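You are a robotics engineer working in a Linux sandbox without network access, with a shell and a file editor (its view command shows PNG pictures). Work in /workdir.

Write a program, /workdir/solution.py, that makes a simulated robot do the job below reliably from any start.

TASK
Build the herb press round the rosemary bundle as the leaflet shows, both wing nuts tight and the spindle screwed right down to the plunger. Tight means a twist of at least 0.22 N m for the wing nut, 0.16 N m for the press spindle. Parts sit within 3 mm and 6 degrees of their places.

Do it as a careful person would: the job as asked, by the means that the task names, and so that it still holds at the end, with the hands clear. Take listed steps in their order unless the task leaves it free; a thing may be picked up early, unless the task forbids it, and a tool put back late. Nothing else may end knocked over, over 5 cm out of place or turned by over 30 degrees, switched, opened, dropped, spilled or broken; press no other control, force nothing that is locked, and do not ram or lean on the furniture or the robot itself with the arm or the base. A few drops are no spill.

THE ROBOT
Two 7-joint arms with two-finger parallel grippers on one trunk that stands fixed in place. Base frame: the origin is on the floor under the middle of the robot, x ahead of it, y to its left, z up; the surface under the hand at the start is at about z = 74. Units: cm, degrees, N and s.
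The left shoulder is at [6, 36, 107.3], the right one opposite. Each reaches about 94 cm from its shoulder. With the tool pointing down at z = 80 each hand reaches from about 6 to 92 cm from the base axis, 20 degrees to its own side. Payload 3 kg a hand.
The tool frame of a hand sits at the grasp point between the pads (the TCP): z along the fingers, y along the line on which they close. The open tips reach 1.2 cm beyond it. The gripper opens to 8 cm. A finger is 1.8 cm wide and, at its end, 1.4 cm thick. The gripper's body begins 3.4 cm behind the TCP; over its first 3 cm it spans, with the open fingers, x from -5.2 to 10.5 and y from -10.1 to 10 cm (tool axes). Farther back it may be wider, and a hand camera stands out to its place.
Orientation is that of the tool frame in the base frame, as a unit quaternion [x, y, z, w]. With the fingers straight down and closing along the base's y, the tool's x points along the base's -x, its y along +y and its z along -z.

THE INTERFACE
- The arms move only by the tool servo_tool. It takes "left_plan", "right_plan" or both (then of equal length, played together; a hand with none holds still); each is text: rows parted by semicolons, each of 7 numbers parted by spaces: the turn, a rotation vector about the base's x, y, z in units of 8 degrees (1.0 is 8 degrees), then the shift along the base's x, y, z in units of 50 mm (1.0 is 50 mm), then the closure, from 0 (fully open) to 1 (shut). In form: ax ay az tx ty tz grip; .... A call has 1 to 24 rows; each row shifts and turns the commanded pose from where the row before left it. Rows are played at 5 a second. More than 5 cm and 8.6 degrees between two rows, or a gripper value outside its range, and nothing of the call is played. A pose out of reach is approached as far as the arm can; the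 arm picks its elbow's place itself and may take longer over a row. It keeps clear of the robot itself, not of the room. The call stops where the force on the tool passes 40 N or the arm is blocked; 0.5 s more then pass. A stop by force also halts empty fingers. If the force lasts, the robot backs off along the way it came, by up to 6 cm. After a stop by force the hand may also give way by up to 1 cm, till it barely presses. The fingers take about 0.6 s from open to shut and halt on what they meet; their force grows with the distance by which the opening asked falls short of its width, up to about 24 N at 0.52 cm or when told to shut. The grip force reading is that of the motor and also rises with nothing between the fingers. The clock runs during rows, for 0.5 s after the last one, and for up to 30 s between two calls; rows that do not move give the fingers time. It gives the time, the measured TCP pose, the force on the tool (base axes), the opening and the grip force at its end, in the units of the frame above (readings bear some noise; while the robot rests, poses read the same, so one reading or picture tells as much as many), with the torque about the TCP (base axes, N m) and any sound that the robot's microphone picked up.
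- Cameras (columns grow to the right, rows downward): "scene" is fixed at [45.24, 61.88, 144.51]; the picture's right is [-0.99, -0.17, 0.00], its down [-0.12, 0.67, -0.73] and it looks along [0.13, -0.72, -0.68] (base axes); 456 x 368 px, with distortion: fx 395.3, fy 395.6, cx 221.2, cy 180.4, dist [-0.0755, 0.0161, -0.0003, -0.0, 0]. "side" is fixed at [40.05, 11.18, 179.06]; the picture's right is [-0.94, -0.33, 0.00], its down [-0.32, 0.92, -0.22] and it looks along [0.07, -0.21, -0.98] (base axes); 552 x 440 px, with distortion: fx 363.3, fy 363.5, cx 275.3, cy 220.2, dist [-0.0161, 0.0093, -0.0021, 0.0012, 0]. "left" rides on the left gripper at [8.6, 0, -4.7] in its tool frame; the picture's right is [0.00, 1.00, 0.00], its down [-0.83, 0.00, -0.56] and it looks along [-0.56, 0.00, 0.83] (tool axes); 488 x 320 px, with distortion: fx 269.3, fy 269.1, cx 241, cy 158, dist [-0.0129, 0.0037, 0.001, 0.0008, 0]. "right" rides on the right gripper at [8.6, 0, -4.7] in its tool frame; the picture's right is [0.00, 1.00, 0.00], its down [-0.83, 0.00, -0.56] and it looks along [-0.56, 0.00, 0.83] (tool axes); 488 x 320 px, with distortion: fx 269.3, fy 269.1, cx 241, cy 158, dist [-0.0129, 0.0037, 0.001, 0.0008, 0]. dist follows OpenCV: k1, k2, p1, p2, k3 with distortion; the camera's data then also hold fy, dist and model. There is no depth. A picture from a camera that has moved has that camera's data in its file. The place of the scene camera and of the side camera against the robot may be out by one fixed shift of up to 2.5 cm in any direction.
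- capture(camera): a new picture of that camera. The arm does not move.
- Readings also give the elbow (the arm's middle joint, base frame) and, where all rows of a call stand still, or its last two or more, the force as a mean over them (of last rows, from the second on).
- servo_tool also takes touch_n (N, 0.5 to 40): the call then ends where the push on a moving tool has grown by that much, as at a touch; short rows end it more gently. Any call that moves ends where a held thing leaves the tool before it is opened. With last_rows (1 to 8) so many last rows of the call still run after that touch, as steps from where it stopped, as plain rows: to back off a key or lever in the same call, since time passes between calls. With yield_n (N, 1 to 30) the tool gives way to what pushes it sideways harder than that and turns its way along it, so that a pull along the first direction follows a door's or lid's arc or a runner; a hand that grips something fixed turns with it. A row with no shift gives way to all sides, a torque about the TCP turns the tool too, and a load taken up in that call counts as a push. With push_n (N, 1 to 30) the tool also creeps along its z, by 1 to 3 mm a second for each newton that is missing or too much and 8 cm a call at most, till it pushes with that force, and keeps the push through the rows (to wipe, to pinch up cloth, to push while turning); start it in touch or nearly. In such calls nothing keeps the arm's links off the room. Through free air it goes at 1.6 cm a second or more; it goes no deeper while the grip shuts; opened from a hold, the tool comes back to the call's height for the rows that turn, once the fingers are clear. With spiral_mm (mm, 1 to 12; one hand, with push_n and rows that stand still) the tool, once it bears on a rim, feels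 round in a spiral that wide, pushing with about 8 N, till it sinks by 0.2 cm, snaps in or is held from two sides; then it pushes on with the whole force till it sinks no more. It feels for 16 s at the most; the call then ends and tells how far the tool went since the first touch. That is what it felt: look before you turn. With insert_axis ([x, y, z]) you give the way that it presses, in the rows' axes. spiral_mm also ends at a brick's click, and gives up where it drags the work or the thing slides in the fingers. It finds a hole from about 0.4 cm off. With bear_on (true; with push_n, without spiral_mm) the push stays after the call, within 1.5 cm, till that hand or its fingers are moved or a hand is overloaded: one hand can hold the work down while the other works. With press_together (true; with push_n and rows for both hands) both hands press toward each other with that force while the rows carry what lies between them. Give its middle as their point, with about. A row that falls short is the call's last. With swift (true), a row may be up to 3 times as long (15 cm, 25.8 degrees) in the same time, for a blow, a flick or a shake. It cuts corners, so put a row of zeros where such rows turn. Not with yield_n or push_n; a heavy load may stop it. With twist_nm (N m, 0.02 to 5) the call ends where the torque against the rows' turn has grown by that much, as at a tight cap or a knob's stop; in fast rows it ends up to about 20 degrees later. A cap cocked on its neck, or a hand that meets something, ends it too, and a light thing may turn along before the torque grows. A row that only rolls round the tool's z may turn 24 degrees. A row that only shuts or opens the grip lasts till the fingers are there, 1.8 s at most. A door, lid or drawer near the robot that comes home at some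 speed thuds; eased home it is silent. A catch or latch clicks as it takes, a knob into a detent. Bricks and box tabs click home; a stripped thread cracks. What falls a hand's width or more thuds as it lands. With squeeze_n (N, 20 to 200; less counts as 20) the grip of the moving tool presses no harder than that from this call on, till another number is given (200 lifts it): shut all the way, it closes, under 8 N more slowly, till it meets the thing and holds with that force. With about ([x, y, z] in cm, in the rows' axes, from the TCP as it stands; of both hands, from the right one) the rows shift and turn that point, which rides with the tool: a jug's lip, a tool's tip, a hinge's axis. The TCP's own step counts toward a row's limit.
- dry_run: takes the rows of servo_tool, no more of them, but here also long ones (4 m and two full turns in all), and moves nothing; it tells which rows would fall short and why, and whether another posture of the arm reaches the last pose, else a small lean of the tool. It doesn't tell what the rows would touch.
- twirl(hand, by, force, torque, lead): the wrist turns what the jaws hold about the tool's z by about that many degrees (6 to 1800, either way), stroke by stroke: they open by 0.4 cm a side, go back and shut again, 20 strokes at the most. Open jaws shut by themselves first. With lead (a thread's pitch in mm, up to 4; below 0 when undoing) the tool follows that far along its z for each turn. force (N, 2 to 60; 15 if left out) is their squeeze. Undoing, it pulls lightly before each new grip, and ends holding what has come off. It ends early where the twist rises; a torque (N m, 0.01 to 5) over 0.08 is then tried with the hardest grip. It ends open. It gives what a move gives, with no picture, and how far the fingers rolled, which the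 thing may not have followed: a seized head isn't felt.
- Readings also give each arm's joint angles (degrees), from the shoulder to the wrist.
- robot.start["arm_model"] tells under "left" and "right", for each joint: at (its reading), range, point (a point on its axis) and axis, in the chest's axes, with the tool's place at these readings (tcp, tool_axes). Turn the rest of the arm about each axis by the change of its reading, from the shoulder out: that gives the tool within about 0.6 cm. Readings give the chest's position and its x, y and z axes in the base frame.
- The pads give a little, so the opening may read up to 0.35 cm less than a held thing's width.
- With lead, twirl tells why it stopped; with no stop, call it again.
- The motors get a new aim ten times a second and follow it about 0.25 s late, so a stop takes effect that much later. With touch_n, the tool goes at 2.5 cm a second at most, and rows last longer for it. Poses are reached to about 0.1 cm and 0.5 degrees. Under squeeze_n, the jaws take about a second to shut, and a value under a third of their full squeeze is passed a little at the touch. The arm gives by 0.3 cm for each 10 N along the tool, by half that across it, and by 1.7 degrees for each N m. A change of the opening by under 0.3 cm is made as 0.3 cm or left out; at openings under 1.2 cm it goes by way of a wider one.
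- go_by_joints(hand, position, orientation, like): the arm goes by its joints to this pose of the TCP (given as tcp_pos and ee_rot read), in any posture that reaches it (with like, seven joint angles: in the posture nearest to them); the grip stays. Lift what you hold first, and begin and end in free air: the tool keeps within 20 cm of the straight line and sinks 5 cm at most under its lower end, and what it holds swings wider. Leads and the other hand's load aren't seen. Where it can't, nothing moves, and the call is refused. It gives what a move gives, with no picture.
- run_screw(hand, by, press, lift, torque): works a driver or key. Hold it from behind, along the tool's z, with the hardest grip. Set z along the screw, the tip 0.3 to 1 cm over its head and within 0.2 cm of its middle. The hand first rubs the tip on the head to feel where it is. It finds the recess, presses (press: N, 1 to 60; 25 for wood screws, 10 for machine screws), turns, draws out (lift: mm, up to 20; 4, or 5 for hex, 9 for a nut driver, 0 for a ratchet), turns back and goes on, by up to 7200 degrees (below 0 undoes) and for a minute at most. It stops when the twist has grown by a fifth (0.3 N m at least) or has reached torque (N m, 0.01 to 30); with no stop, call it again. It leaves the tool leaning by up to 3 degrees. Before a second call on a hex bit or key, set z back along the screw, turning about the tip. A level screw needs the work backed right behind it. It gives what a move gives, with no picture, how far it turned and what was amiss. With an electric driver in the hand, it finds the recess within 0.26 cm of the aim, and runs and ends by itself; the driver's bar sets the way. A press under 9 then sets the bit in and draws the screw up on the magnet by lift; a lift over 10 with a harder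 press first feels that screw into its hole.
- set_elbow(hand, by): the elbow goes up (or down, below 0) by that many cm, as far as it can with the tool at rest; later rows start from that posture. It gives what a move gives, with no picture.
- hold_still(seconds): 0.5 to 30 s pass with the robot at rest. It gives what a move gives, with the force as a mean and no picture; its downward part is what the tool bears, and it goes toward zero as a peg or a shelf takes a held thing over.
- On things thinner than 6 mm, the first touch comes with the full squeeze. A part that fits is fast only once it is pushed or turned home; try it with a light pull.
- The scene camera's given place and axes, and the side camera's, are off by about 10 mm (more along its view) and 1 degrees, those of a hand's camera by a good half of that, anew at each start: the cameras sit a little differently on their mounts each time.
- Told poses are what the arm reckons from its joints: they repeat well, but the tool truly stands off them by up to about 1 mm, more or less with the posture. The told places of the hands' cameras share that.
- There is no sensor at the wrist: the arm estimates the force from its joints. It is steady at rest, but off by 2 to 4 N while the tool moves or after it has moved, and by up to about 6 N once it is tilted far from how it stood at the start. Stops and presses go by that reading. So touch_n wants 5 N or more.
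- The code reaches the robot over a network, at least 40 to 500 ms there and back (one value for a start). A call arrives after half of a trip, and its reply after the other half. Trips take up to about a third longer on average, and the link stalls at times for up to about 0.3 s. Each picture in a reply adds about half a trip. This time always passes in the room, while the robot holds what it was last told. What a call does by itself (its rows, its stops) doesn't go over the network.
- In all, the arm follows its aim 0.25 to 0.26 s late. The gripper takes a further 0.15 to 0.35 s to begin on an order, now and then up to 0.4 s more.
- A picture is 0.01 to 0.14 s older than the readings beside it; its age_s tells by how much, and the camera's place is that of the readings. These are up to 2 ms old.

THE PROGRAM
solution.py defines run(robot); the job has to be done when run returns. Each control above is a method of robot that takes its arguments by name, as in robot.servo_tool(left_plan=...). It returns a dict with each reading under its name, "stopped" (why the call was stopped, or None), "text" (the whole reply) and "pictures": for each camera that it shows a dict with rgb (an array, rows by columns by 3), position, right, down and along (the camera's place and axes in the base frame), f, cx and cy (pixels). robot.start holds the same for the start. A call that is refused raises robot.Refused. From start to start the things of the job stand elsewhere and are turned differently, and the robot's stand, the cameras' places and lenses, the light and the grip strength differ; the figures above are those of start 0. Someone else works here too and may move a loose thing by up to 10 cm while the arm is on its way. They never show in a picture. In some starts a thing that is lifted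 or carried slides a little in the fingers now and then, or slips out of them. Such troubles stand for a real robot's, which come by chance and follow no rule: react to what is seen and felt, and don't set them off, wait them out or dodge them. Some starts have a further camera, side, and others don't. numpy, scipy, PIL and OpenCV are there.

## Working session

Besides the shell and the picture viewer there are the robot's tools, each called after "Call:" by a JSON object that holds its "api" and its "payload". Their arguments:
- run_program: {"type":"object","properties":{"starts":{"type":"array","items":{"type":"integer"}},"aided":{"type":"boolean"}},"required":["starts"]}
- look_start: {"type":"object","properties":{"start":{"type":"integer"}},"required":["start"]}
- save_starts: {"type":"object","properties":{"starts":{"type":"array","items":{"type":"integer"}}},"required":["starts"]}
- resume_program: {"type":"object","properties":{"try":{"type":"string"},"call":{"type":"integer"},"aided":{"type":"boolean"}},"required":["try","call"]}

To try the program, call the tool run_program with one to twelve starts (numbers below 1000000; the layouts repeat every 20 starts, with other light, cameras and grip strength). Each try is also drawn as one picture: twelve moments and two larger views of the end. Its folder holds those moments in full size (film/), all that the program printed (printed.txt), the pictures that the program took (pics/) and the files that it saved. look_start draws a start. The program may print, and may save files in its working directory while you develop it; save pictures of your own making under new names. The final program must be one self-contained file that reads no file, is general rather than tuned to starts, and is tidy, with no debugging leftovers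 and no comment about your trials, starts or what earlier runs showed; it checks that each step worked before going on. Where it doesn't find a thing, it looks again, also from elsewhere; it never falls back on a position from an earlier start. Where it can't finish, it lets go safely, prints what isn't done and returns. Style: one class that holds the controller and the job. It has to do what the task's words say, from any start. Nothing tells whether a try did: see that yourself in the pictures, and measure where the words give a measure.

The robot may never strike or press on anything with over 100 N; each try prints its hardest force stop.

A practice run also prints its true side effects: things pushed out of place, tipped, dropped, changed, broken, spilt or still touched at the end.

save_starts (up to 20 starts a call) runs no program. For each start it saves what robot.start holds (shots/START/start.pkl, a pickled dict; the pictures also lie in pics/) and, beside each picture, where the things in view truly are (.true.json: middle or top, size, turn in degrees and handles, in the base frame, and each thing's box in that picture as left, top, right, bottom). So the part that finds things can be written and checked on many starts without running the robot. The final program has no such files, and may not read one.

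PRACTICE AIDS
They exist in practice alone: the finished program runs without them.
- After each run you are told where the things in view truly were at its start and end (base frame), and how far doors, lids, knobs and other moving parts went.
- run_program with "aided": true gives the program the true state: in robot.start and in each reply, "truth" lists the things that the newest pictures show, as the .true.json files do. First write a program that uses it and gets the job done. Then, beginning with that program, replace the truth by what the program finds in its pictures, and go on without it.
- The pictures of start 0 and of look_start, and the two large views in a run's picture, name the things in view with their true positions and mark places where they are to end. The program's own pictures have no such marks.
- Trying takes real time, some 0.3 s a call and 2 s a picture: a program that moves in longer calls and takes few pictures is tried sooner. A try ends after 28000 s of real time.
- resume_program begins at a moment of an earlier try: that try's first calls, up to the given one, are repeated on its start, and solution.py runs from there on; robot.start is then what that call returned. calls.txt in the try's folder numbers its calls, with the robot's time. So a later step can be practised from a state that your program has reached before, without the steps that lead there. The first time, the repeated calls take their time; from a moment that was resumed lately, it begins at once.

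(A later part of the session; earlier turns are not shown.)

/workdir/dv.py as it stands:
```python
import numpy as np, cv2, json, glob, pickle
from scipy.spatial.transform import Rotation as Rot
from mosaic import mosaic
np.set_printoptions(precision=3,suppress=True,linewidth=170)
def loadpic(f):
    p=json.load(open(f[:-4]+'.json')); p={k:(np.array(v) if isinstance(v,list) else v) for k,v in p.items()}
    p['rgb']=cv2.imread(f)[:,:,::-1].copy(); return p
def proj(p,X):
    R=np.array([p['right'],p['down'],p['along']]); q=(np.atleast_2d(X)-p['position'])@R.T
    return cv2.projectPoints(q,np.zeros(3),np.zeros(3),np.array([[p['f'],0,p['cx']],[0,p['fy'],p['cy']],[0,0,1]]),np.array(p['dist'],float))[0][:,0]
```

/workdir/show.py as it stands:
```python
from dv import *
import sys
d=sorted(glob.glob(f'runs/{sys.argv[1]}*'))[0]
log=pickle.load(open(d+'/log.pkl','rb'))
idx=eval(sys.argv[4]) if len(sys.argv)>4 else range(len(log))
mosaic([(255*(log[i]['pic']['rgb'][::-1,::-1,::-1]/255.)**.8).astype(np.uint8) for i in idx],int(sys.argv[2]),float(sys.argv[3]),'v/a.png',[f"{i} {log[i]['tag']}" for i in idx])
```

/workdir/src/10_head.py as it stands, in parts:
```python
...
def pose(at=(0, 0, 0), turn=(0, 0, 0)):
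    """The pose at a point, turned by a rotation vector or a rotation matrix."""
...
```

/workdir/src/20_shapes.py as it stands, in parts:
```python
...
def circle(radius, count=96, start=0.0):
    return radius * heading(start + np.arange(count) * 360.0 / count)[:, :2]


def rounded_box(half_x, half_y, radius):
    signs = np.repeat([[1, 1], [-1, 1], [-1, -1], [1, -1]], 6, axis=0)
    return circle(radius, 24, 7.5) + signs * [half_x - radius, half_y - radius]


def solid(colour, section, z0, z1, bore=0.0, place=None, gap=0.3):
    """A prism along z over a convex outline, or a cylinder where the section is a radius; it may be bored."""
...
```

Call:
{"api": "run_program", "payload": {"starts": [20,43,24,27,29,30,31,32,35,36,38,39], "aided": true}}

```text
start 20: the program ran to its end; ended at 87 s after 64 calls; force stops 0; side effects: none; picture: runs/015_start20/film.png
truly, at the start (base frame, cm): press base middle [67.1, -14.5, 81.5], turned 77.0 degrees; drip pan middle [47.1, 20.8, 76.4], turned -82.0 degrees; drain disc middle [72.7, 10.5, 75.8], turned 24.0 degrees; sieve tube middle [60.8, 27.9, 77.8], turned 63.0 degrees; rosemary bundle middle [69.9, 19.7, 77.3], turned 152.0 degrees; red plunger middle [63.9, 8.5, 76.5], turned -78.0 degrees; wooden crossbar middle [49.8, -44.9, 75.7], turned -86.0 degrees; black sleeve middle [67.1, -35.6, 80.3], turned -86.0 degrees; black sleeve middle [67.7, -42.6, 80.3], turned -86.0 degrees; wing nut middle [61.2, -33.8, 75.6], turned -163.0 degrees; wing nut middle [61.6, -42.4, 75.6], turned 18.0 degrees; press spindle middle [77.1, -46.2, 76.0], turned 22.0 degrees; parts board middle [59.1, 16.7, 74.4], turned -78.0 degrees; parts board middle [60.8, -45.1, 76.1], turned -86.0 degrees
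truly, at the end (base frame, cm): press base middle [59.6, -14.6, 81.5], turned 77.0 degrees; drip pan middle [47.1, 20.8, 76.4], turned -82.0 degrees; drain disc middle [72.7, 10.5, 75.8], turned 24.0 degrees; sieve tube middle [60.8, 27.9, 77.8], turned 63.0 degrees; rosemary bundle middle [69.9, 19.7, 77.3], turned 152.0 degrees; red plunger middle [63.9, 8.5, 76.5], turned -78.0 degrees; wooden crossbar middle [49.8, -44.9, 75.7], turned -86.0 degrees; black sleeve middle [67.1, -35.6, 80.3], turned -86.0 degrees; black sleeve middle [67.7, -42.6, 80.3], turned -86.0 degrees; wing nut middle [61.2, -33.8, 75.6], turned -163.0 degrees; wing nut middle [61.6, -42.4, 75.6], turned 18.0 degrees; press spindle middle [77.1, -46.2, 76.0], turned 22.0 degrees; folded teal t-shirt middle [65.4, 59.6, 76.9], turned -89.0 degrees; folded grey t-shirt middle [67.1, 60.1, 74.9], turned -91.0 degrees; parts board middle [60.8, -45.1, 76.1], turned -86.0 degrees; parts board middle [59.1, 16.7, 74.4], turned -78.0 degrees

start 43: the program ran to its end; ended at 105 s after 64 calls; force stops 0; side effects: none; picture: runs/015_start43/film.png
truly, at the start (base frame, cm): press base middle [76.7, 2.9, 81.5], turned -10.0 degrees; drip pan middle [59.7, 23.2, 76.4], turned 114.0 degrees; drain disc middle [86.0, 33.1, 75.8], turned 88.0 degrees; sieve tube middle [75.1, 42.2, 77.8], turned 31.0 degrees; rosemary bundle middle [76.1, 29.1, 77.3], turned -55.0 degrees; red plunger middle [75.8, 19.2, 76.5], turned 97.0 degrees; wooden crossbar middle [69.4, -38.9, 75.7], turned -58.0 degrees; black sleeve middle [81.0, -17.8, 80.3], turned -92.0 degrees; black sleeve middle [80.7, -24.8, 80.3], turned -92.0 degrees; wing nut middle [70.1, -13.3, 75.6], turned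 -171.0 degrees; wing nut middle [72.8, -23.0, 75.6], turned -155.0 degrees; press spindle middle [85.0, -28.8, 76.4], turned 89.0 degrees; parts board middle [73.6, -26.5, 76.1], turned -92.0 degrees; parts board middle [74.7, 31.9, 74.4], turned -96.0 degrees
truly, at the end (base frame, cm): press base middle [69.7, 1.8, 81.5], turned -15.0 degrees; drip pan middle [59.7, 23.2, 76.4], turned 114.0 degrees; drain disc middle [86.0, 33.1, 75.8], turned 88.0 degrees; sieve tube middle [75.1, 42.2, 77.8], turned 31.0 degrees; rosemary bundle middle [76.1, 29.1, 77.3], turned -55.0 degrees; red plunger middle [75.8, 19.2, 76.5], turned 97.0 degrees; wooden crossbar middle [69.4, -38.9, 75.7], turned -58.0 degrees; black sleeve middle [81.0, -17.8, 80.3], turned -92.0 degrees; black sleeve middle [80.7, -24.8, 80.3], turned -92.0 degrees; wing nut middle [70.1, -13.3, 75.6], turned -171.0 degrees; wing nut middle [72.8, -23.0, 75.6], turned -155.0 degrees; press spindle middle [85.0, -28.8, 76.4], turned 89.0 degrees; parts board middle [73.6, -26.5, 76.1], turned -92.0 degrees; parts board middle [74.7, 31.9, 74.4], turned -96.0 degrees; leaflet middle [106.1, 6.6, 87.3], turned -93.0 degrees

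start 24: the program ran to its end; ended at 117 s after 64 calls; force stops 0; side effects: none; picture: runs/015_start24/film.png
truly, at the start (base frame, cm): press base middle [62.2, -6.2, 81.5], turned 150.0 degrees; drip pan middle [51.2, 19.8, 76.4], turned -177.0 degrees; drain disc middle [57.3, 36.3, 75.8], turned 94.0 degrees; sieve tube middle [75.1, 29.3, 77.8], turned 31.0 degrees; rosemary bundle middle [77.6, 18.3, 77.3], turned 33.0 degrees; red plunger middle [66.4, 12.1, 76.5], turned 166.0 degrees; wooden crossbar middle [50.0, -40.0, 75.6], turned 75.0 degrees; black sleeve middle [73.8, -32.7, 80.3], turned -94.0 degrees; black sleeve middle [73.3, -39.6, 80.3], turned -94.0 degrees; wing nut middle [62.5, -29.5, 75.6], turned 64.0 degrees; wing nut middle [66.9, -43.2, 75.6], turned -151.0 degrees; press spindle middle [72.9, -52.8, 76.2], turned -155.0 degrees; parts board middle [66.2, -41.2, 76.1], turned -94.0 degrees; parts board middle [63.2, 24.9, 74.4], turned -89.0 degrees
truly, at the end (base frame, cm): press base middle [54.7, -6.8, 81.5], turned 148.0 degrees; drip pan middle [51.2, 19.8, 76.4], turned -177.0 degrees; drain disc middle [57.3, 36.3, 75.8], turned 94.0 degrees; sieve tube middle [75.1, 29.3, 77.8], turned 31.0 degrees; rosemary bundle middle [77.6, 18.3, 77.3], turned 33.0 degrees; red plunger middle [66.4, 12.1, 76.5], turned 166.0 degrees; wooden crossbar middle [50.0, -40.0, 75.6], turned 75.0 degrees; black sleeve middle [73.8, -32.7, 80.3], turned -94.0 degrees; black sleeve middle [73.3, -39.6, 80.3], turned -94.0 degrees; wing nut middle [62.5, -29.5, 75.6], turned 64.0 degrees; wing nut middle [66.9, -43.2, 75.6], turned -151.0 degrees; press spindle middle [72.9, -52.8, 76.2], turned -155.0 degrees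; parts board middle [63.2, 24.9, 74.4], turned -89.0 degrees; folded teal t-shirt middle [70.3, 64.6, 76.9], turned -89.0 degrees; folded grey t-shirt middle [72.0, 65.1, 74.9], turned -91.0 degrees; parts board middle [66.2, -41.2, 76.1], turned -94.0 degrees

start 27: the program ran to its end; ended at 83 s after 65 calls; force stops 0; side effects: none; picture: runs/015_start27/film.png
truly, at the start (base frame, cm): press base middle [70.0, 1.5, 81.5], turned -156.0 degrees; drip pan middle [57.9, 27.9, 76.4], turned 33.0 degrees; drain disc middle [77.0, 35.9, 75.8], turned 119.0 degrees; sieve tube middle [83.6, 24.0, 77.8], turned 109.0 degrees; rosemary bundle middle [73.5, 24.4, 77.3], turned 87.0 degrees; red plunger middle [74.2, 18.5, 76.5], turned -91.0 degrees; wooden crossbar middle [59.4, -30.6, 75.7], turned 98.0 degrees; black sleeve middle [76.9, -16.3, 80.3], turned -84.0 degrees; black sleeve middle [77.7, -23.2, 80.3], turned -84.0 degrees; wing nut middle [65.5, -12.7, 75.6], turned -63.0 degrees; wing nut middle [68.6, -18.9, 75.6], turned 124.0 degrees; press spindle middle [76.8, -37.0, 76.4], turned 126.0 degrees; parts board middle [71.3, 27.5, 74.4], turned -91.0 degrees; parts board middle [70.9, -25.9, 76.1], turned -84.0 degrees
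truly, at the end (base frame, cm): press base middle [62.6, 1.9, 81.5], turned -152.0 degrees; drip pan middle [57.9, 27.9, 76.4], turned 33.0 degrees; drain disc middle [77.0, 35.9, 75.8], turned 119.0 degrees; sieve tube middle [83.6, 24.0, 77.8], turned 109.0 degrees; rosemary bundle middle [73.5, 24.4, 77.3], turned 87.0 degrees; red plunger middle [74.2, 18.5, 76.5], turned -91.0 degrees; wooden crossbar middle [59.4, -30.6, 75.7], turned 98.0 degrees; black sleeve middle [76.9, -16.3, 80.3], turned -84.0 degrees; black sleeve middle [77.7, -23.2, 80.3], turned -84.0 degrees; wing nut middle [65.5, -12.7, 75.6], turned -63.0 degrees; wing nut middle [68.6, -18.9, 75.6], turned 124.0 degrees; press spindle middle [76.8, -37.0, 76.4], turned 126.0 degrees; parts board middle [71.3, 27.5, 74.4], turned -91.0 degrees; parts board middle [70.9, -25.9, 76.1], turned -84.0 degrees

start 29: the program ran to its end; ended at 105 s after 65 calls; force stops 0; side effects: none; picture: runs/015_start29/film.png
truly, at the start (base frame, cm): press base middle [54.9, -4.1, 81.5], turned -156.0 degrees; drip pan middle [61.8, 15.9, 76.4], turned -178.0 degrees; drain disc middle [71.7, 31.7, 75.8], turned -24.0 degrees; sieve tube middle [66.6, 42.7, 77.5], turned -143.0 degrees; rosemary bundle middle [64.3, 26.7, 77.3], turned -88.0 degrees; red plunger middle [71.5, 22.7, 76.5], turned -168.0 degrees; wooden crossbar middle [50.6, -28.2, 75.7], turned -97.0 degrees; black sleeve middle [68.6, -23.6, 80.3], turned -92.0 degrees; black sleeve middle [68.4, -30.6, 80.3], turned -92.0 degrees; wing nut middle [57.2, -20.4, 75.6], turned 17.0 degrees; wing nut middle [61.9, -36.8, 75.6], turned -136.0 degrees; press spindle middle [68.6, -40.0, 76.4], turned -89.0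 degrees; parts board middle [61.3, 27.6, 74.4], turned -88.0 degrees; parts board middle [61.4, -32.5, 76.1], turned -92.0 degrees; leaflet middle [93.4, -5.9, 87.3], turned -76.0 degrees
truly, at the end (base frame, cm): press base middle [47.3, -3.6, 81.5], turned -151.0 degrees; drip pan middle [61.8, 15.9, 76.4], turned -178.0 degrees; drain disc middle [71.7, 31.7, 75.8], turned -24.0 degrees; sieve tube middle [66.6, 42.7, 77.5], turned -143.0 degrees; rosemary bundle middle [64.3, 26.7, 77.3], turned -88.0 degrees; red plunger middle [71.5, 22.7, 76.5], turned -168.0 degrees; wooden crossbar middle [50.6, -28.2, 75.7], turned -97.0 degrees; black sleeve middle [68.6, -23.6, 80.3], turned -92.0 degrees; black sleeve middle [68.4, -30.6, 80.3], turned -92.0 degrees; wing nut middle [57.2, -20.4, 75.6], turned 17.0 degrees; wing nut middle [61.9, -36.8, 75.6], turned -136.0 degrees; press spindle middle [68.6, -40.0, 76.4], turned -89.0 degrees; parts board middle [61.3, 27.6, 74.4], turned -88.0 degrees; folded teal t-shirt middle [65.3, 69.6, 76.9], turned -89.0 degrees; folded grey t-shirt middle [67.0, 70.1, 74.9], turned -91.0 degrees; parts board middle [61.4, -32.5, 76.1], turned -92.0 degrees

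start 30: the program ran to its end; ended at 94 s after 64 calls; force stops 0; side effects: none; picture: runs/015_start30/film.png
truly, at the start (base frame, cm): press base middle [81.1, -12.3, 81.5], turned -16.0 degrees; drip pan middle [60.4, 3.5, 76.4], turned -9.0 degrees; drain disc middle [82.7, 23.8, 75.8], turned -108.0 degrees; sieve tube middle [72.2, 26.3, 77.8], turned -169.0 degrees; rosemary bundle middle [77.7, 9.7, 77.3], turned 92.0 degrees; red plunger middle [84.1, 4.2, 76.5], turned 149.0 degrees; wooden crossbar middle [65.9, -38.3, 75.7], turned -89.0 degrees; black sleeve middle [83.8, -30.1, 80.3], turned -89.0 degrees; black sleeve middle [83.9, -37.1, 80.3], turned -89.0 degrees; wing nut middle [79.1, -31.2, 75.6], turned -142.0 degrees; wing nut middle [78.3, -35.7, 75.6], turned 174.0 degrees; press spindle middle [85.4, -42.9, 76.4], turned 143.0 degrees; parts board middle [72.8, 13.5, 74.4], turned -93.0 degrees; parts board middle [76.9, -39.2, 76.1], turned -89.0 degrees
truly, at the end (base frame, cm): press base middle [73.6, -12.7, 81.5], turned -18.0 degrees; drip pan middle [60.4, 3.5, 76.4], turned -9.0 degrees; drain disc middle [82.7, 23.8, 75.8], turned -108.0 degrees; sieve tube middle [72.2, 26.3, 77.8], turned -169.0 degrees; rosemary bundle middle [77.7, 9.7, 77.3], turned 92.0 degrees; red plunger middle [84.1, 4.2, 76.5], turned 149.0 degrees; wooden crossbar middle [65.9, -38.3, 75.7], turned -89.0 degrees; black sleeve middle [83.8, -30.1, 80.3], turned -89.0 degrees; black sleeve middle [83.9, -37.1, 80.3], turned -89.0 degrees; wing nut middle [79.1, -31.2, 75.6], turned -142.0 degrees; wing nut middle [78.3, -35.7, 75.6], turned 174.0 degrees; press spindle middle [85.4, -42.9, 76.4], turned 143.0 degrees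; parts board middle [76.9, -39.2, 76.1], turned -89.0 degrees; parts board middle [72.8, 13.5, 74.4], turned -93.0 degrees; leaflet middle [107.2, -1.6, 87.3], turned -85.0 degrees

start 31: the program ran to its end; ended at 87 s after 64 calls; force stops 0; side effects: none; picture: runs/015_start31/film.png
truly, at the start (base frame, cm): press base middle [63.8, 2.8, 81.5], turned -89.0 degrees; drip pan middle [45.1, 26.7, 76.4], turned -115.0 degrees; drain disc middle [60.1, 26.6, 75.8], turned -75.0 degrees; sieve tube middle [66.2, 45.3, 77.8], turned 89.0 degrees; rosemary bundle middle [69.1, 28.7, 77.3], turned -15.0 degrees; red plunger middle [72.6, 17.8, 76.2], turned 137.0 degrees; wooden crossbar middle [46.8, -37.0, 75.7], turned 130.0 degrees; black sleeve middle [65.8, -20.6, 80.3], turned -87.0 degrees; black sleeve middle [66.2, -27.6, 80.3], turned -87.0 degrees; wing nut middle [53.6, -23.5, 75.6], turned 167.0 degrees; wing nut middle [59.4, -30.7, 75.6], turned 148.0 degrees; press spindle middle [69.7, -35.3, 76.4], turned 118.0 degrees; parts board middle [59.4, -30.0, 76.1], turned -87.0 degrees; parts board middle [57.7, 32.8, 74.4], turned -92.0 degrees; leaflet middle [90.8, -8.4, 87.3], turned -88.0 degrees
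truly, at the end (base frame, cm): press base middle [56.3, 2.4, 81.5], turned -91.0 degrees; drip pan middle [45.1, 26.7, 76.4], turned -115.0 degrees; drain disc middle [60.1, 26.6, 75.8], turned -75.0 degrees; sieve tube middle [66.2, 45.3, 77.8], turned 89.0 degrees; rosemary bundle middle [69.7, 35.4, 77.3], turned -14.0 degrees; red plunger middle [72.6, 17.8, 76.2], turned 137.0 degrees; wooden crossbar middle [46.8, -37.0, 75.7], turned 130.0 degrees; black sleeve middle [65.8, -20.6, 80.3], turned -87.0 degrees; black sleeve middle [66.2, -27.6, 80.3], turned -87.0 degrees; wing nut middle [53.6, -23.5, 75.6], turned 167.0 degrees; wing nut middle [59.4, -30.7, 75.6], turned 148.0 degrees; press spindle middle [69.7, -35.3, 76.4], turned 118.0 degrees; parts board middle [57.7, 32.8, 74.4], turned -92.0 degrees; parts board middle [59.4, -30.0, 76.1], turned -87.0 degrees; leaflet middle [90.8, -8.4, 87.3], turned -88.0 degrees

start 32: the program ran to its end; ended at 87 s after 64 calls; force stops 0; side effects: none; picture: runs/015_start32/film.png
truly, at the start (base frame, cm): press base middle [70.9, -12.3, 81.5], turned 165.0 degrees; drip pan middle [55.3, 11.2, 76.4], turned 95.0 degrees; drain disc middle [72.6, 30.0, 75.8], turned 137.0 degrees; sieve tube middle [66.2, 5.9, 77.8], turned -154.0 degrees; rosemary bundle middle [76.9, 19.2, 77.3], turned 71.0 degrees; red plunger middle [84.5, 13.7, 76.5], turned 76.0 degrees; wooden crossbar middle [59.9, -41.8, 75.7], turned -95.0 degrees; black sleeve middle [78.5, -35.4, 80.3], turned -95.0 degrees; black sleeve middle [77.9, -42.4, 80.3], turned -95.0 degrees; wing nut middle [72.1, -36.6, 75.6], turned 16.0 degrees; wing nut middle [67.6, -47.8, 75.6], turned 135.0 degrees; press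 spindle middle [75.2, -57.7, 75.9], turned -90.0 degrees; parts board middle [69.8, 18.5, 74.4], turned -84.0 degrees; parts board middle [70.7, -43.8, 76.1], turned -95.0 degrees
truly, at the end (base frame, cm): press base middle [63.5, -13.1, 81.5], turned 163.0 degrees; drip pan middle [55.3, 11.2, 76.4], turned 95.0 degrees; drain disc middle [72.6, 30.0, 75.8], turned 137.0 degrees; sieve tube middle [66.2, 5.9, 77.8], turned -154.0 degrees; rosemary bundle middle [76.9, 19.2, 77.3], turned 71.0 degrees; red plunger middle [84.5, 13.7, 76.5], turned 76.0 degrees; wooden crossbar middle [59.9, -41.8, 75.7], turned -95.0 degrees; black sleeve middle [78.5, -35.4, 80.3], turned -95.0 degrees; black sleeve middle [77.9, -42.4, 80.3], turned -95.0 degrees; wing nut middle [72.1, -36.6, 75.6], turned 16.0 degrees; wing nut middle [67.6, -47.8, 75.6], turned 135.0 degrees; press spindle middle [75.2, -57.7, 75.9], turned -90.0 degrees; parts board middle [70.7, -43.8, 76.1], turned -95.0 degrees; folded teal t-shirt middle [75.3, 59.6, 76.9], turned -89.0 degrees; parts board middle [69.8, 18.5, 74.4], turned -84.0 degrees; folded grey t-shirt middle [77.0, 60.1, 74.9], turned -91.0 degrees

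start 35: the program ran to its end; ended at 83 s after 64 calls; force stops 0; side effects: none; picture: runs/015_start35/film.png
truly, at the start (base frame, cm): press base middle [70.5, 7.0, 81.5], turned -127.0 degrees; drip pan middle [61.1, 42.9, 76.4], turned 44.0 degrees; drain disc middle [77.2, 45.0, 75.8], turned 176.0 degrees; sieve tube middle [84.4, 43.8, 77.8], turned -7.0 degrees; rosemary bundle middle [86.2, 36.0, 77.3], turned 174.0 degrees; red plunger middle [87.4, 25.1, 76.5], turned -139.0 degrees; wooden crossbar middle [58.9, -25.3, 75.5], turned 79.0 degrees; black sleeve middle [83.8, -13.5, 80.3], turned -97.0 degrees; black sleeve middle [83.0, -20.4, 80.3], turned -97.0 degrees; wing nut middle [71.6, -13.7, 75.6], turned -180.0 degrees; wing nut middle [66.7, -19.1, 75.6], turned 83.0 degrees; press spindle middle [75.6, -33.8, 76.2], turned -81.0 degrees; parts board middle [75.8, -21.6, 76.1], turned -97.0 degrees
truly, at the end (base frame, cm): press base middle [62.8, 6.8, 81.5], turned -128.0 degrees; drip pan middle [61.1, 42.9, 76.4], turned 44.0 degrees; drain disc middle [77.2, 45.0, 75.8], turned 176.0 degrees; sieve tube middle [84.4, 43.8, 77.8], turned -7.0 degrees; rosemary bundle middle [86.2, 36.0, 77.3], turned 174.0 degrees; red plunger middle [87.4, 25.1, 76.5], turned -139.0 degrees; wooden crossbar middle [58.9, -25.3, 75.5], turned 79.0 degrees; black sleeve middle [83.8, -13.5, 80.3], turned -97.0 degrees; black sleeve middle [83.0, -20.4, 80.3], turned -97.0 degrees; wing nut middle [71.6, -13.7, 75.6], turned -180.0 degrees; wing nut middle [66.7, -19.1, 75.6], turned 83.0 degrees; press spindle middle [75.6, -33.8, 76.2], turned -81.0 degrees; parts board middle [75.9, 37.5, 74.4], turned -93.0 degrees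; parts board middle [75.8, -21.6, 76.1], turned -97.0 degrees

start 36: the program ran to its end; ended at 95 s after 64 calls; force stops 0; side effects: none; picture: runs/015_start36/film.png
truly, at the start (base frame, cm): press base middle [68.8, 1.9, 81.5], turned -27.0 degrees; drip pan middle [59.2, 20.5, 76.4], turned -2.0 degrees; drain disc middle [55.7, 43.4, 75.8], turned 166.0 degrees; sieve tube middle [73.3, 43.8, 77.8], turned 30.0 degrees; rosemary bundle middle [70.6, 26.9, 77.3], turned -53.0 degrees; red plunger middle [74.7, 17.5, 76.2], turned -12.0 degrees; wooden crossbar middle [49.6, -16.2, 75.5], turned -97.0 degrees; black sleeve middle [72.6, -18.1, 80.3], turned -97.0 degrees; black sleeve middle [71.6, -25.0, 80.3], turned -97.0 degrees; wing nut middle [63.9, -18.2, 75.6], turned 70.0 degrees; wing nut middle [59.9, -32.0, 75.6], turned 118.0 degrees; press spindle middle [68.8, -36.6, 76.4], turned 144.0 degrees; parts board middle [64.4, -26.1, 76.1], turned -97.0 degrees; parts board middle [64.2, 32.9, 74.4], turned -94.0 degrees
truly, at the end (base frame, cm): press base middle [61.4, 1.1, 81.5], turned -28.0 degrees; drip pan middle [59.2, 20.5, 76.4], turned -2.0 degrees; drain disc middle [55.7, 43.4, 75.8], turned 166.0 degrees; sieve tube middle [73.3, 43.8, 77.8], turned 30.0 degrees; rosemary bundle middle [70.6, 26.9, 77.3], turned -53.0 degrees; red plunger middle [74.7, 17.5, 76.2], turned -12.0 degrees; wooden crossbar middle [49.6, -16.2, 75.5], turned -97.0 degrees; black sleeve middle [72.6, -18.1, 80.3], turned -97.0 degrees; black sleeve middle [71.6, -25.0, 80.3], turned -97.0 degrees; wing nut middle [63.9, -18.2, 75.6], turned 70.0 degrees; wing nut middle [59.9, -32.0, 75.6], turned 118.0 degrees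; press spindle middle [68.8, -36.6, 76.4], turned 144.0 degrees; parts board middle [64.2, 32.9, 74.4], turned -94.0 degrees; parts board middle [64.4, -26.1, 76.1], turned -97.0 degrees; leaflet middle [98.0, -4.8, 87.3], turned -86.0 degrees

start 38: the program ran to its end; ended at 114 s after 64 calls; force stops 0; side effects: none; picture: runs/015_start38/film.png
truly, at the start (base frame, cm): press base middle [68.6, -13.6, 81.5], turned 38.0 degrees; drip pan middle [76.0, 9.6, 76.4], turned 85.0 degrees; drain disc middle [53.7, 31.8, 75.8], turned -114.0 degrees; sieve tube middle [61.7, 27.4, 77.8], turned -172.0 degrees; rosemary bundle middle [63.6, 17.3, 77.3], turned -40.0 degrees; red plunger middle [66.2, 10.4, 76.5], turned -91.0 degrees; wooden crossbar middle [49.8, -47.7, 75.6], turned 106.0 degrees; black sleeve middle [72.2, -32.5, 80.3], turned -87.0 degrees; black sleeve middle [72.6, -39.4, 80.3], turned -87.0 degrees; wing nut middle [53.5, -29.4, 75.6], turned 161.0 degrees; wing nut middle [60.2, -40.0, 75.6], turned 105.0 degrees; press spindle middle [66.0, -50.1, 76.5], turned -93.0 degrees; parts board middle [63.4, 19.5, 74.4], turned -91.0 degrees; parts board middle [65.7, -41.9, 76.1], turned -87.0 degrees
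truly, at the end (base frame, cm): press base middle [60.8, -13.5, 81.5], turned 40.0 degrees; drip pan middle [76.0, 9.6, 76.4], turned 85.0 degrees; drain disc middle [53.7, 31.8, 75.8], turned -114.0 degrees; sieve tube middle [61.7, 27.4, 77.8], turned -172.0 degrees; rosemary bundle middle [63.6, 17.3, 77.3], turned -40.0 degrees; red plunger middle [66.2, 10.4, 76.5], turned -91.0 degrees; wooden crossbar middle [49.8, -47.7, 75.6], turned 106.0 degrees; black sleeve middle [72.2, -32.5, 80.3], turned -87.0 degrees; black sleeve middle [72.6, -39.4, 80.3], turned -87.0 degrees; wing nut middle [53.5, -29.4, 75.6], turned 161.0 degrees; wing nut middle [60.2, -40.0, 75.6], turned 105.0 degrees; press spindle middle [66.0, -50.1, 76.5], turned -93.0 degrees; folded teal t-shirt middle [70.3, 59.6, 76.9], turned -89.0 degrees; parts board middle [63.4, 19.5, 74.4], turned -91.0 degrees; parts board middle [65.7, -41.9, 76.1], turned -87.0 degrees; folded grey t-shirt middle [72.0, 60.1, 74.9], turned -91.0 degrees

start 39: the program ran to its end; ended at 91 s after 64 calls; force stops 0; side effects: none; picture: runs/015_start39/film.png
truly, at the start (base frame, cm): press base middle [69.2, 9.0, 81.5], turned 0.0 degrees; drip pan middle [62.1, 25.7, 76.4], turned -59.0 degrees; drain disc middle [50.1, 48.4, 75.8], turned 41.0 degrees; sieve tube middle [59.6, 51.4, 77.5], turned -11.0 degrees; rosemary bundle middle [66.5, 40.6, 77.3], turned -164.0 degrees; red plunger middle [76.4, 30.9, 76.5], turned 42.0 degrees; wooden crossbar middle [50.5, -11.4, 75.7], turned -117.0 degrees; black sleeve middle [72.4, -12.2, 80.3], turned -90.0 degrees; black sleeve middle [72.4, -19.2, 80.3], turned -90.0 degrees; wing nut middle [62.0, -6.4, 74.8], turned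 -145.0 degrees; wing nut middle [60.1, -22.8, 75.6], turned -2.0 degrees; press spindle middle [64.5, -34.7, 75.9], turned -25.0 degrees; parts board middle [64.7, 36.3, 74.4], turned -91.0 degrees; parts board middle [65.4, -21.2, 76.1], turned -90.0 degrees
truly, at the end (base frame, cm): press base middle [62.3, 8.2, 81.5], turned -7.0 degrees; drip pan middle [62.1, 25.7, 76.4], turned -59.0 degrees; drain disc middle [50.1, 48.4, 75.8], turned 41.0 degrees; sieve tube middle [59.6, 51.4, 77.5], turned -11.0 degrees; rosemary bundle middle [66.5, 40.6, 77.3], turned -164.0 degrees; red plunger middle [76.4, 30.9, 76.5], turned 42.0 degrees; wooden crossbar middle [50.5, -11.4, 75.7], turned -117.0 degrees; black sleeve middle [72.4, -12.2, 80.3], turned -90.0 degrees; black sleeve middle [72.4, -19.2, 80.3], turned -90.0 degrees; wing nut middle [62.0, -6.4, 74.8], turned -145.0 degrees; wing nut middle [60.1, -22.8, 75.6], turned -2.0 degrees; press spindle middle [64.5, -34.7, 75.9], turned -25.0 degrees; parts board middle [64.7, 36.3, 74.4], turned -91.0 degrees; parts board middle [65.4, -21.2, 76.1], turned -90.0 degrees; leaflet middle [98.1, 14.2, 87.3], turned -77.0 degrees
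```

```bash
cd /workdir; for d in runs/015*; do echo $d; grep -v MOVE $d/out.txt | cut -c1-190; done
```

```text
runs/015_start20
start 03:33:01
survey 31.7 03:34:03
yaw 77.0 th -173.0 tool -83.0
down t=76.1 p=[61.64, -15.21, 76.8] F=[-0.7, 0.1, 0.2] M=[0.02, -0.07, 0.01] w=1.96 g=0.0 q7=105.9 STOP stopped in row 12 (right hand): the force on the tool changed by as much as was asked;
grip t=78.2 p=[61.66, -15.2, 76.82] F=[0.0, -0.5, 0.2] M=[0.02, -0.06, -0.05] w=0.68 g=43.7 q7=105.9  
lift 0.15 step 0.6
drag t=81.1 p=[58.06, -15.26, 76.97] F=[11.0, -0.7, -1.4] M=[0.2, -0.15, -0.17] w=0.7 g=43.8 q7=105.2  
[[63.5, -14.6, 81.5], 76.0, 0]
drag t=83.2 p=[54.12, -15.27, 77.05] F=[11.5, -1.3, 0.1] M=[0.22, -0.05, -0.08] w=0.7 g=43.8 q7=104.5  
[[59.6, -14.6, 81.5], 77.0, 0]
open t=84.9 p=[54.12, -15.27, 77.05] F=[0.9, -0.4, -0.3] M=[0.18, 0.1, -0.05] w=2.0 g=0.0 q7=104.5  
end 86.5 03:35:43
runs/015_start24
start 03:34:04
survey 42.8 03:35:15
yaw 150.0 th -155.0 tool 115.0
down t=100.9 p=[57.36, -8.61, 76.83] F=[0.9, -1.0, -0.7] M=[0.09, 0.05, 0.05] w=2.02 g=0.0 q7=-59.7 STOP stopped in row 12 (right hand): the force on the tool changed by as much as was asked
grip t=103.5 p=[57.31, -8.52, 76.84] F=[2.3, -0.3, -1.1] M=[0.15, -0.05, 0.17] w=0.7 g=20.6 q7=-60.4  
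lift 0.3 step 0.3
drag t=108.4 p=[53.65, -8.8, 77.15] F=[10.9, -2.4, -2.8] M=[0.16, -0.19, -0.29] w=0.71 g=20.8 q7=-55.9  
[[58.7, -6.6, 81.5], 148.0, 0]
drag t=112.1 p=[49.64, -8.79, 77.19] F=[11.5, -0.4, -2.3] M=[-0.09, -0.2, -0.29] w=0.74 g=20.8 q7=-51.8  
[[54.7, -6.8, 81.5], 148.0, 0]
open t=114.1 p=[49.64, -8.8, 77.18] F=[-0.1, 0.5, 0.3] M=[-0.09, -0.05, -0.08] w=2.03 g=0.1 q7=-52.0  
end 116.0 03:37:18
runs/015_start27
start 03:33:28
survey 30.8 03:34:25
yaw -156.0 th 149.0 tool -121.0
down t=74.2 p=[65.34, 4.41, 76.83] F=[-0.6, 0.8, 1.4] M=[-0.05, -0.13, -0.04] w=1.98 g=0.0 q7=-186.2 STOP stopped in row 12 (right hand): the force on the tool changed by as much as was aske
grip t=76.2 p=[65.38, 4.38, 76.83] F=[-0.4, 0.3, 1.2] M=[-0.03, -0.21, -0.39] w=0.7 g=36.1 q7=-185.7  
lift 0.15 step 1.0
drag t=78.5 p=[61.65, 4.2, 76.83] F=[11.4, 1.0, -5.3] M=[0.06, 0.02, 0.32] w=0.74 g=36.5 q7=-182.4  
[[66.5, 1.6, 81.5], -153.0, 0]
drag t=79.9 p=[57.74, 4.19, 76.84] F=[11.1, -1.7, -3.9] M=[-0.05, 0.01, 0.34] w=0.78 g=36.3 q7=-178.2  
[[62.6, 1.9, 81.5], -151.0, 0]
open t=81.5 p=[57.69, 4.2, 76.84] F=[1.1, -0.1, 1.7] M=[0.04, 0.15, -0.02] w=1.96 g=0.1 q7=-178.2  
end 83.2 03:36:02
runs/015_start29
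start 03:33:04
survey 37.4 03:34:14
yaw -156.0 th 149.0 tool -121.0
down t=93.6 p=[50.23, -1.3, 76.86] F=[-1.1, -0.2, 2.1] M=[-0.14, -0.05, 0.02] w=2.0 g=0.0 q7=-180.9 STOP stopped in row 12 (right hand): the force on the tool changed by as much as was asked
grip t=96.0 p=[50.21, -1.28, 76.83] F=[1.1, -1.1, 1.2] M=[0.01, -0.02, -0.04] w=0.7 g=34.1 q7=-180.7  
lift 0.3 step 1.0
drag t=98.5 p=[46.45, -1.35, 76.94] F=[10.7, -2.2, -6.4] M=[0.08, -0.07, 0.28] w=0.76 g=34.3 q7=-177.2  
[[51.3, -3.8, 81.5], -153.0, 0]
drag t=100.1 p=[42.45, -1.29, 77.01] F=[9.5, -0.8, -0.3] M=[0.06, -0.06, 0.39] w=0.81 g=33.3 q7=-172.7  
[[47.3, -3.6, 81.5], -151.0, 0]
open t=102.3 p=[42.44, -1.28, 77.01] F=[0.2, 0.1, 0.3] M=[0.05, 0.13, -0.13] w=1.97 g=0.0 q7=-173.1  
end 104.1 03:36:16
runs/015_start30
start 03:33:31
survey 31.2 03:34:31
yaw -16.0 th -141.0 tool 129.0
down t=79.8 p=[76.88, -15.8, 76.73] F=[0.4, 0.4, -0.5] M=[0.01, -0.12, 0.2] w=2.0 g=0.1 q7=-99.1 STOP stopped in row 12 (right hand): the force on the tool changed by as much as was asked; 
grip t=81.9 p=[76.8, -15.76, 76.75] F=[-1.3, 0.8, 0.6] M=[0.12, -0.2, -0.11] w=0.72 g=29.5 q7=-98.6  
lift 0.15 step 0.3
drag t=86.2 p=[73.18, -15.89, 76.87] F=[12.7, 3.0, -7.8] M=[-0.24, 0.1, -0.43] w=0.74 g=28.8 q7=-95.0  
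[[77.6, -12.6, 81.5], -17.0, 0]
drag t=89.6 p=[69.07, -15.88, 76.95] F=[12.2, 1.7, -6.4] M=[-0.15, -0.12, -0.29] w=0.77 g=29.2 q7=-91.9  
[[73.6, -12.7, 81.5], -18.0, 0]
open t=91.7 p=[69.08, -15.89, 76.96] F=[0.5, 1.8, -1.9] M=[0.0, -0.04, -0.01] w=2.05 g=0.0 q7=-91.5  
end 93.3 03:36:26
runs/015_start31
start 03:34:04
survey 34.5 03:35:00
yaw -89.0 th -179.0 tool -89.0
down t=75.8 p=[58.33, 2.6, 76.89] F=[0.4, -0.8, 0.8] M=[0.15, -0.02, 0.05] w=2.02 g=0.4 q7=111.5 STOP stopped in row 12 (right hand): the force on the tool changed by as much as was asked; 
grip t=78.6 p=[58.31, 2.7, 76.93] F=[2.8, -0.6, -0.5] M=[0.1, -0.08, 0.42] w=0.7 g=42.1 q7=111.0  
lift 0.3 step 0.6
drag t=81.4 p=[54.74, 2.52, 77.19] F=[13.6, -1.8, -2.6] M=[0.11, 0.01, -0.04] w=0.7 g=42.1 q7=110.9  
[[60.2, 2.4, 81.5], -90.0, 0]
drag t=83.5 p=[50.87, 2.5, 77.32] F=[14.2, -4.0, 1.2] M=[0.06, 0.0, -0.12] w=0.7 g=42.2 q7=110.3  
[[56.4, 2.4, 81.5], -91.0, 0]
open t=84.9 p=[50.84, 2.5, 77.31] F=[1.0, -0.4, -0.4] M=[0.09, 0.16, -0.04] w=1.99 g=0.1 q7=110.3  
end 86.5 03:36:41
runs/015_start32
start 03:33:37
survey 31.6 03:34:35
yaw 165.0 th -140.0 tool 130.0
down t=76.7 p=[66.68, -15.69, 76.81] F=[1.6, -1.0, -1.4] M=[0.09, 0.18, 0.03] w=2.02 g=0.1 q7=-91.6 STOP stopped in row 12 (right hand): the force on the tool changed by as much as was asked
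grip t=78.8 p=[66.66, -15.82, 76.83] F=[1.7, 1.2, -3.1] M=[0.09, 0.07, -0.16] w=0.69 g=44.3 q7=-91.4  
lift 0.15 step 0.6
drag t=81.7 p=[62.98, -16.06, 76.84] F=[11.5, 0.0, -9.5] M=[-0.07, -0.06, -0.57] w=0.74 g=45.2 q7=-87.8  
[[67.4, -12.9, 81.5], 163.0, 0]
drag t=83.8 p=[58.96, -16.13, 76.82] F=[10.1, -2.6, -7.9] M=[0.11, 0.0, -0.6] w=0.78 g=44.4 q7=-84.8  
[[63.5, -13.1, 81.5], 163.0, 0]
open t=85.4 p=[58.96, -16.15, 76.81] F=[0.2, 0.5, -2.0] M=[0.06, 0.05, -0.09] w=1.96 g=0.0 q7=-85.0  
end 87.0 03:36:16
runs/015_start35
start 03:33:03
survey 31.2 03:34:05
yaw -127.0 th 178.0 tool -92.0
down t=72.2 p=[65.08, 7.22, 76.81] F=[-0.5, 1.1, 0.8] M=[-0.03, -0.18, 0.15] w=2.04 g=0.0 q7=102.3 STOP stopped in row 12 (right hand): the force on the tool changed by as much as was asked;
grip t=75.0 p=[65.04, 7.15, 76.81] F=[4.8, 1.4, 0.6] M=[-0.07, -0.11, 0.21] w=0.69 g=27.3 q7=102.2  
lift 0.3 step 0.6
drag t=77.7 p=[61.32, 6.93, 76.95] F=[12.4, 0.5, -2.6] M=[0.07, -0.13, 0.04] w=0.72 g=26.8 q7=100.3  
[[66.7, 6.8, 81.5], -128.0, 0]
drag t=79.7 p=[57.34, 6.98, 76.98] F=[11.2, -0.3, -5.5] M=[0.14, -0.09, 0.07] w=0.72 g=26.6 q7=99.3  
[[62.8, 6.8, 81.5], -128.0, 0]
open t=81.7 p=[57.34, 6.98, 76.98] F=[0.8, 0.3, -0.6] M=[0.12, -0.01, 0.03] w=2.01 g=0.1 q7=99.3  
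end 83.3 03:35:43
runs/015_start36
start 03:34:05
survey 34.8 03:35:00
yaw -27.0 th -152.0 tool 118.0
down t=84.4 p=[63.99, -0.71, 76.85] F=[0.6, -1.2, 0.2] M=[0.07, 0.02, -0.19] w=1.96 g=0.1 q7=-58.9 STOP stopped in row 12 (right hand): the force on the tool changed by as much as was asked;
grip t=86.3 p=[63.93, -0.66, 76.86] F=[2.4, 0.5, -1.0] M=[0.4, 0.02, -0.26] w=0.7 g=32.8 q7=-58.8  
lift 0.0 step 0.6
drag t=89.2 p=[60.52, -1.06, 76.87] F=[14.3, -2.1, -0.2] M=[0.27, -0.05, -0.58] w=0.72 g=33.1 q7=-53.8  
[[65.4, 1.3, 81.5], -28.0, 0]
drag t=91.2 p=[56.48, -1.05, 76.87] F=[13.5, -2.6, -0.5] M=[0.16, 0.11, -0.62] w=0.76 g=33.5 q7=-49.1  
[[61.5, 1.1, 81.5], -28.0, 0]
open t=92.8 p=[56.48, -1.06, 76.87] F=[2.1, -0.4, -0.3] M=[0.34, 0.22, -0.3] w=2.04 g=0.0 q7=-49.1  
end 94.5 03:36:52
runs/015_start38
start 03:33:32
survey 40.2 03:34:42
yaw 38.0 th 163.0 tool -107.0
down t=98.0 p=[63.42, -11.97, 76.86] F=[0.6, 0.2, 1.1] M=[0.01, 0.12, 0.03] w=1.98 g=0.1 q7=109.0 STOP stopped in row 12 (right hand): the force on the tool changed by as much as was asked; 
grip t=100.9 p=[63.4, -11.97, 76.89] F=[3.0, 2.6, 0.3] M=[-0.31, 0.14, -0.21] w=0.68 g=38.9 q7=109.6  
lift 0.15 step 0.3
drag t=105.7 p=[59.7, -12.01, 77.04] F=[11.7, -0.7, -3.6] M=[-0.06, -0.14, 0.23] w=0.68 g=39.2 q7=109.0  
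[[64.9, -13.5, 81.5], 40.0, 0]
drag t=109.4 p=[55.64, -12.03, 77.09] F=[12.7, 0.0, -3.1] M=[0.17, -0.09, 0.27] w=0.68 g=38.6 q7=109.2  
[[60.8, -13.5, 81.5], 40.0, 0]
open t=111.6 p=[55.64, -12.03, 77.09] F=[1.1, -0.1, 1.1] M=[0.15, 0.01, 0.06] w=1.98 g=0.1 q7=109.1  
end 113.5 03:36:54
runs/015_start39
start 03:33:05
survey 32.7 03:34:06
yaw 0.0 th -125.0 tool 145.0
down t=76.9 p=[66.09, 4.49, 76.84] F=[2.2, -0.7, 1.1] M=[0.19, 0.14, -0.02] w=2.02 g=0.0 q7=-86.9 STOP stopped in row 12 (right hand): the force on the tool changed by as much as was asked; 
grip t=79.7 p=[66.07, 4.54, 76.86] F=[1.2, -0.4, 2.8] M=[0.22, 0.19, -0.2] w=0.7 g=26.8 q7=-86.4  
lift 0.15 step 0.3
drag t=83.9 p=[62.44, 4.41, 76.83] F=[12.2, 0.7, -5.8] M=[0.04, -0.11, -0.41] w=0.79 g=26.8 q7=-80.9  
[[66.0, 8.5, 81.5], -4.0, 0]
drag t=87.3 p=[58.5, 4.37, 76.85] F=[13.1, -0.1, -5.1] M=[0.11, -0.16, -0.49] w=0.86 g=27.0 q7=-76.0  
[[62.3, 8.2, 81.5], -7.0, 0]
open t=88.9 p=[58.51, 4.37, 76.86] F=[1.8, -0.5, -0.5] M=[0.25, -0.02, -0.14] w=1.96 g=0.1 q7=-76.1  
end 90.5 03:36:04
runs/015_start43
start 03:34:09
survey 36.6 03:35:14
yaw -10.0 th -135.0 tool 135.0
down t=93.4 p=[72.85, -1.0, 76.82] F=[0.3, -1.3, 5.9] M=[0.01, 0.18, 0.23] w=2.06 g=0.2 q7=-90.5  
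grip t=95.9 p=[72.87, -0.98, 76.82] F=[-0.5, -1.9, 6.7] M=[0.1, 0.08, 0.24] w=0.7 g=33.0 q7=-90.6  
lift 0.15 step 1.0
drag t=98.6 p=[69.42, -1.28, 76.82] F=[15.0, -2.4, 3.6] M=[0.3, -0.04, -0.35] w=0.77 g=33.0 q7=-84.9  
[[73.6, 2.2, 81.5], -13.0, 0]
drag t=100.2 p=[65.51, -1.32, 76.84] F=[14.6, -3.7, 2.2] M=[0.25, -0.16, -0.39] w=0.88 g=33.5 q7=-80.3  
[[70.0, 1.8, 81.5], -14.0, 0]
open t=102.1 p=[65.43, -1.32, 76.84] F=[0.7, -1.2, 0.8] M=[0.33, 0.19, 0.01] w=2.06 g=0.0 q7=-80.5  
end 104.0 03:37:08
```

```bash
cd /workdir
cat > src/25_parts.py <<'EOF'
def wing(turn):
    outline = [(0.7, 0.12), (1.41, 0.39), (2.0, 1.4), (1.76, 2.18), (1.13, 2.1), (0.7, 1.05)]
    return solid("steel", outline, -0.18, 0.18, place=pose(turn=Z * turn) @ pose(turn=X * 90), gap=0.15)


def pair(colour, radius, z0, z1, gap):
    return [solid(colour, radius, z0, z1, place=pose(X * x), gap=gap) for x in (-ROD_SPREAD, ROD_SPREAD)]


ROD_SPREAD = 7.8
SHAPES = {
    "base": [solid("teal", rounded_box(10, 6.4, 1.5), 0, 1.5, gap=0.5), solid("teal", 5.85, 1.5, 2.1, 5.2, gap=0.5),
             *pair("steel", 0.38, 1.5, 14.9, 0.4)],
    "pan": [solid("steel", 5.1, 0, 3.2, 4.8, gap=0.4), solid("steel", 4.8, 0, 0.4, gap=0.6), solid("steel", 0.4, 0.4, 1.4)],
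    "disc": [solid("white", 3.0, 0, 2.1, 2.55), solid("white", 2.55, 0, 1.2, 0.43)],
    "tube": [solid("steel", 2.5, 0, 6, 2.2)],
    "bundle": [solid("green", 2.05, 0, 4.5), solid("green", 1.57, 4.5, 5)],
    "plunger": [solid("red", 2.15, 0, 0.8), solid("red", 0.9, 0.8, 3.4)],
    "sleeve": [solid("black", 0.95, 0, 11, 0.45)],
    "crossbar": [solid("brown", rounded_box(9.5, 1.6, 0.55), 0, 1.4, 0.6), solid("brass", 1.3, 1.4, 1.8, 0.72, gap=0.2),
                 *pair("black", 0.43, 1.35, 1.4, 0.2)],
    "nut": [solid("steel", 0.82, 0, 1.2, 0.38, gap=0.15), wing(0), wing(180)],
    "spindle": [solid("steel", 0.5, 0, 6.65, gap=0.2), solid("black", circle(2.3, 6, 30), 6.65, 8.2, gap=0.2)],
    "left board": [solid("wood", rounded_box(13.5, 15.5, 0.05), 0, 0.8, gap=1.0)],
    "right board": [solid("wood", rounded_box(13.5, 15.5, 0.05), 0, 0.8, gap=1.0)],
}
EOF
python3 - <<'EOF'
import pickle,glob
log=pickle.load(open('runs/015_start20/log.pkl','rb'))
for t in log[2]['truth']: print(t)
seen=set()
for d in sorted(glob.glob('runs/01[45]*')):
    log=pickle.load(open(d+'/log.pkl','rb'))
    for t in log[10]['truth']+log[0]['truth']:
        if 'board' in t['name'] or 'leaf' in t['name']: seen.add((t['name'],tuple(t['size'])))
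print(seen)
EOF
python3 show.py 015_start24 5 0.65 "range(14,28)"
```

```text
{'name': 'press base', 'centre': [67.1, -14.5, 81.5], 'size': [20.0, 12.8, 15.0], 'yaw': 77.0, 'tilt': 0, 'foot_top_z': [74.0, 89.0]}
{'name': 'drip pan', 'centre': [47.1, 20.8, 76.4], 'size': [10.2, 10.2, 3.2], 'yaw': -82.0, 'tilt': 0, 'foot_top_z': [74.8, 78.0]}
{'name': 'drain disc', 'centre': [72.7, 10.5, 75.8], 'size': [6.0, 6.0, 2.1], 'yaw': 24.0, 'tilt': 0, 'foot_top_z': [74.8, 76.9]}
{'name': 'sieve tube', 'centre': [60.8, 27.9, 77.8], 'size': [5.0, 5.0, 6.0], 'yaw': 63.0, 'tilt': 0, 'foot_top_z': [74.8, 80.8]}
{'name': 'rosemary bundle', 'centre': [69.9, 19.7, 77.3], 'size': [4.1, 4.1, 5.0], 'yaw': 152.0, 'tilt': 0, 'foot_top_z': [74.8, 79.8]}
{'name': 'red plunger', 'centre': [63.9, 8.5, 76.5], 'size': [4.3, 4.3, 3.4], 'yaw': -78.0, 'tilt': 0, 'foot_top_z': [74.8, 78.2]}
{'name': 'wooden crossbar', 'centre': [49.8, -44.9, 75.7], 'size': [19.0, 3.2, 1.8], 'yaw': -86.0, 'tilt': 0, 'foot_top_z': [74.8, 76.6]}
{'name': 'black sleeve', 'centre': [67.1, -35.6, 80.3], 'size': [1.9, 1.9, 11.0], 'yaw': -86.0, 'tilt': 0, 'foot_top_z': [74.8, 85.8]}
{'name': 'black sleeve', 'centre': [67.7, -42.6, 80.3], 'size': [1.9, 1.9, 11.0], 'yaw': -86.0, 'tilt': 0, 'foot_top_z': [74.8, 85.8]}
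{'name': 'wing nut', 'centre': [61.2, -33.8, 75.6], 'size': [4.0, 1.7, 2.2], 'yaw': -163.0, 'tilt': 90, 'foot_top_z': [74.8, 76.5]}
{'name': 'wing nut', 'centre': [61.6, -42.4, 75.6], 'size': [4.0, 1.7, 2.2], 'yaw': 18.0, 'tilt': 90, 'foot_top_z': [74.8, 76.5]}
{'name': 'press spindle', 'centre': [77.1, -46.2, 76.0], 'size': [4.6, 4.6, 8.2], 'yaw': 22.0, 'tilt': 68, 'foot_top_z': [72.3, 79.7]}
{'name': 'parts board', 'centre': [59.1, 16.7, 74.4], 'size': [27.0, 31.0, 0.8], 'yaw': -78.0, 'tilt': 0, 'foot_top_z': [74.0, 74.8]}
{'name': 'leaflet', 'centre': [93.9, -10.9, 87.3], 'size': [42.0, 19.3, 26.5], 'yaw': -93.0, 'tilt': 0, 'foot_top_z': [74.0, 100.5]}
{'name': 'parts board', 'centre': [60.8, -45.1, 76.1], 'size': [27.0, 31.0, 4.3], 'yaw': -86.0, 'tilt': 0, 'foot_top_z': [74.0, 78.3]}
{('leaflet', (42.0, 19.3, 26.5)), ('parts board', (27.0, 31.0, 4.3)), ('parts board', (27.0, 31.0, 0.8))}
```

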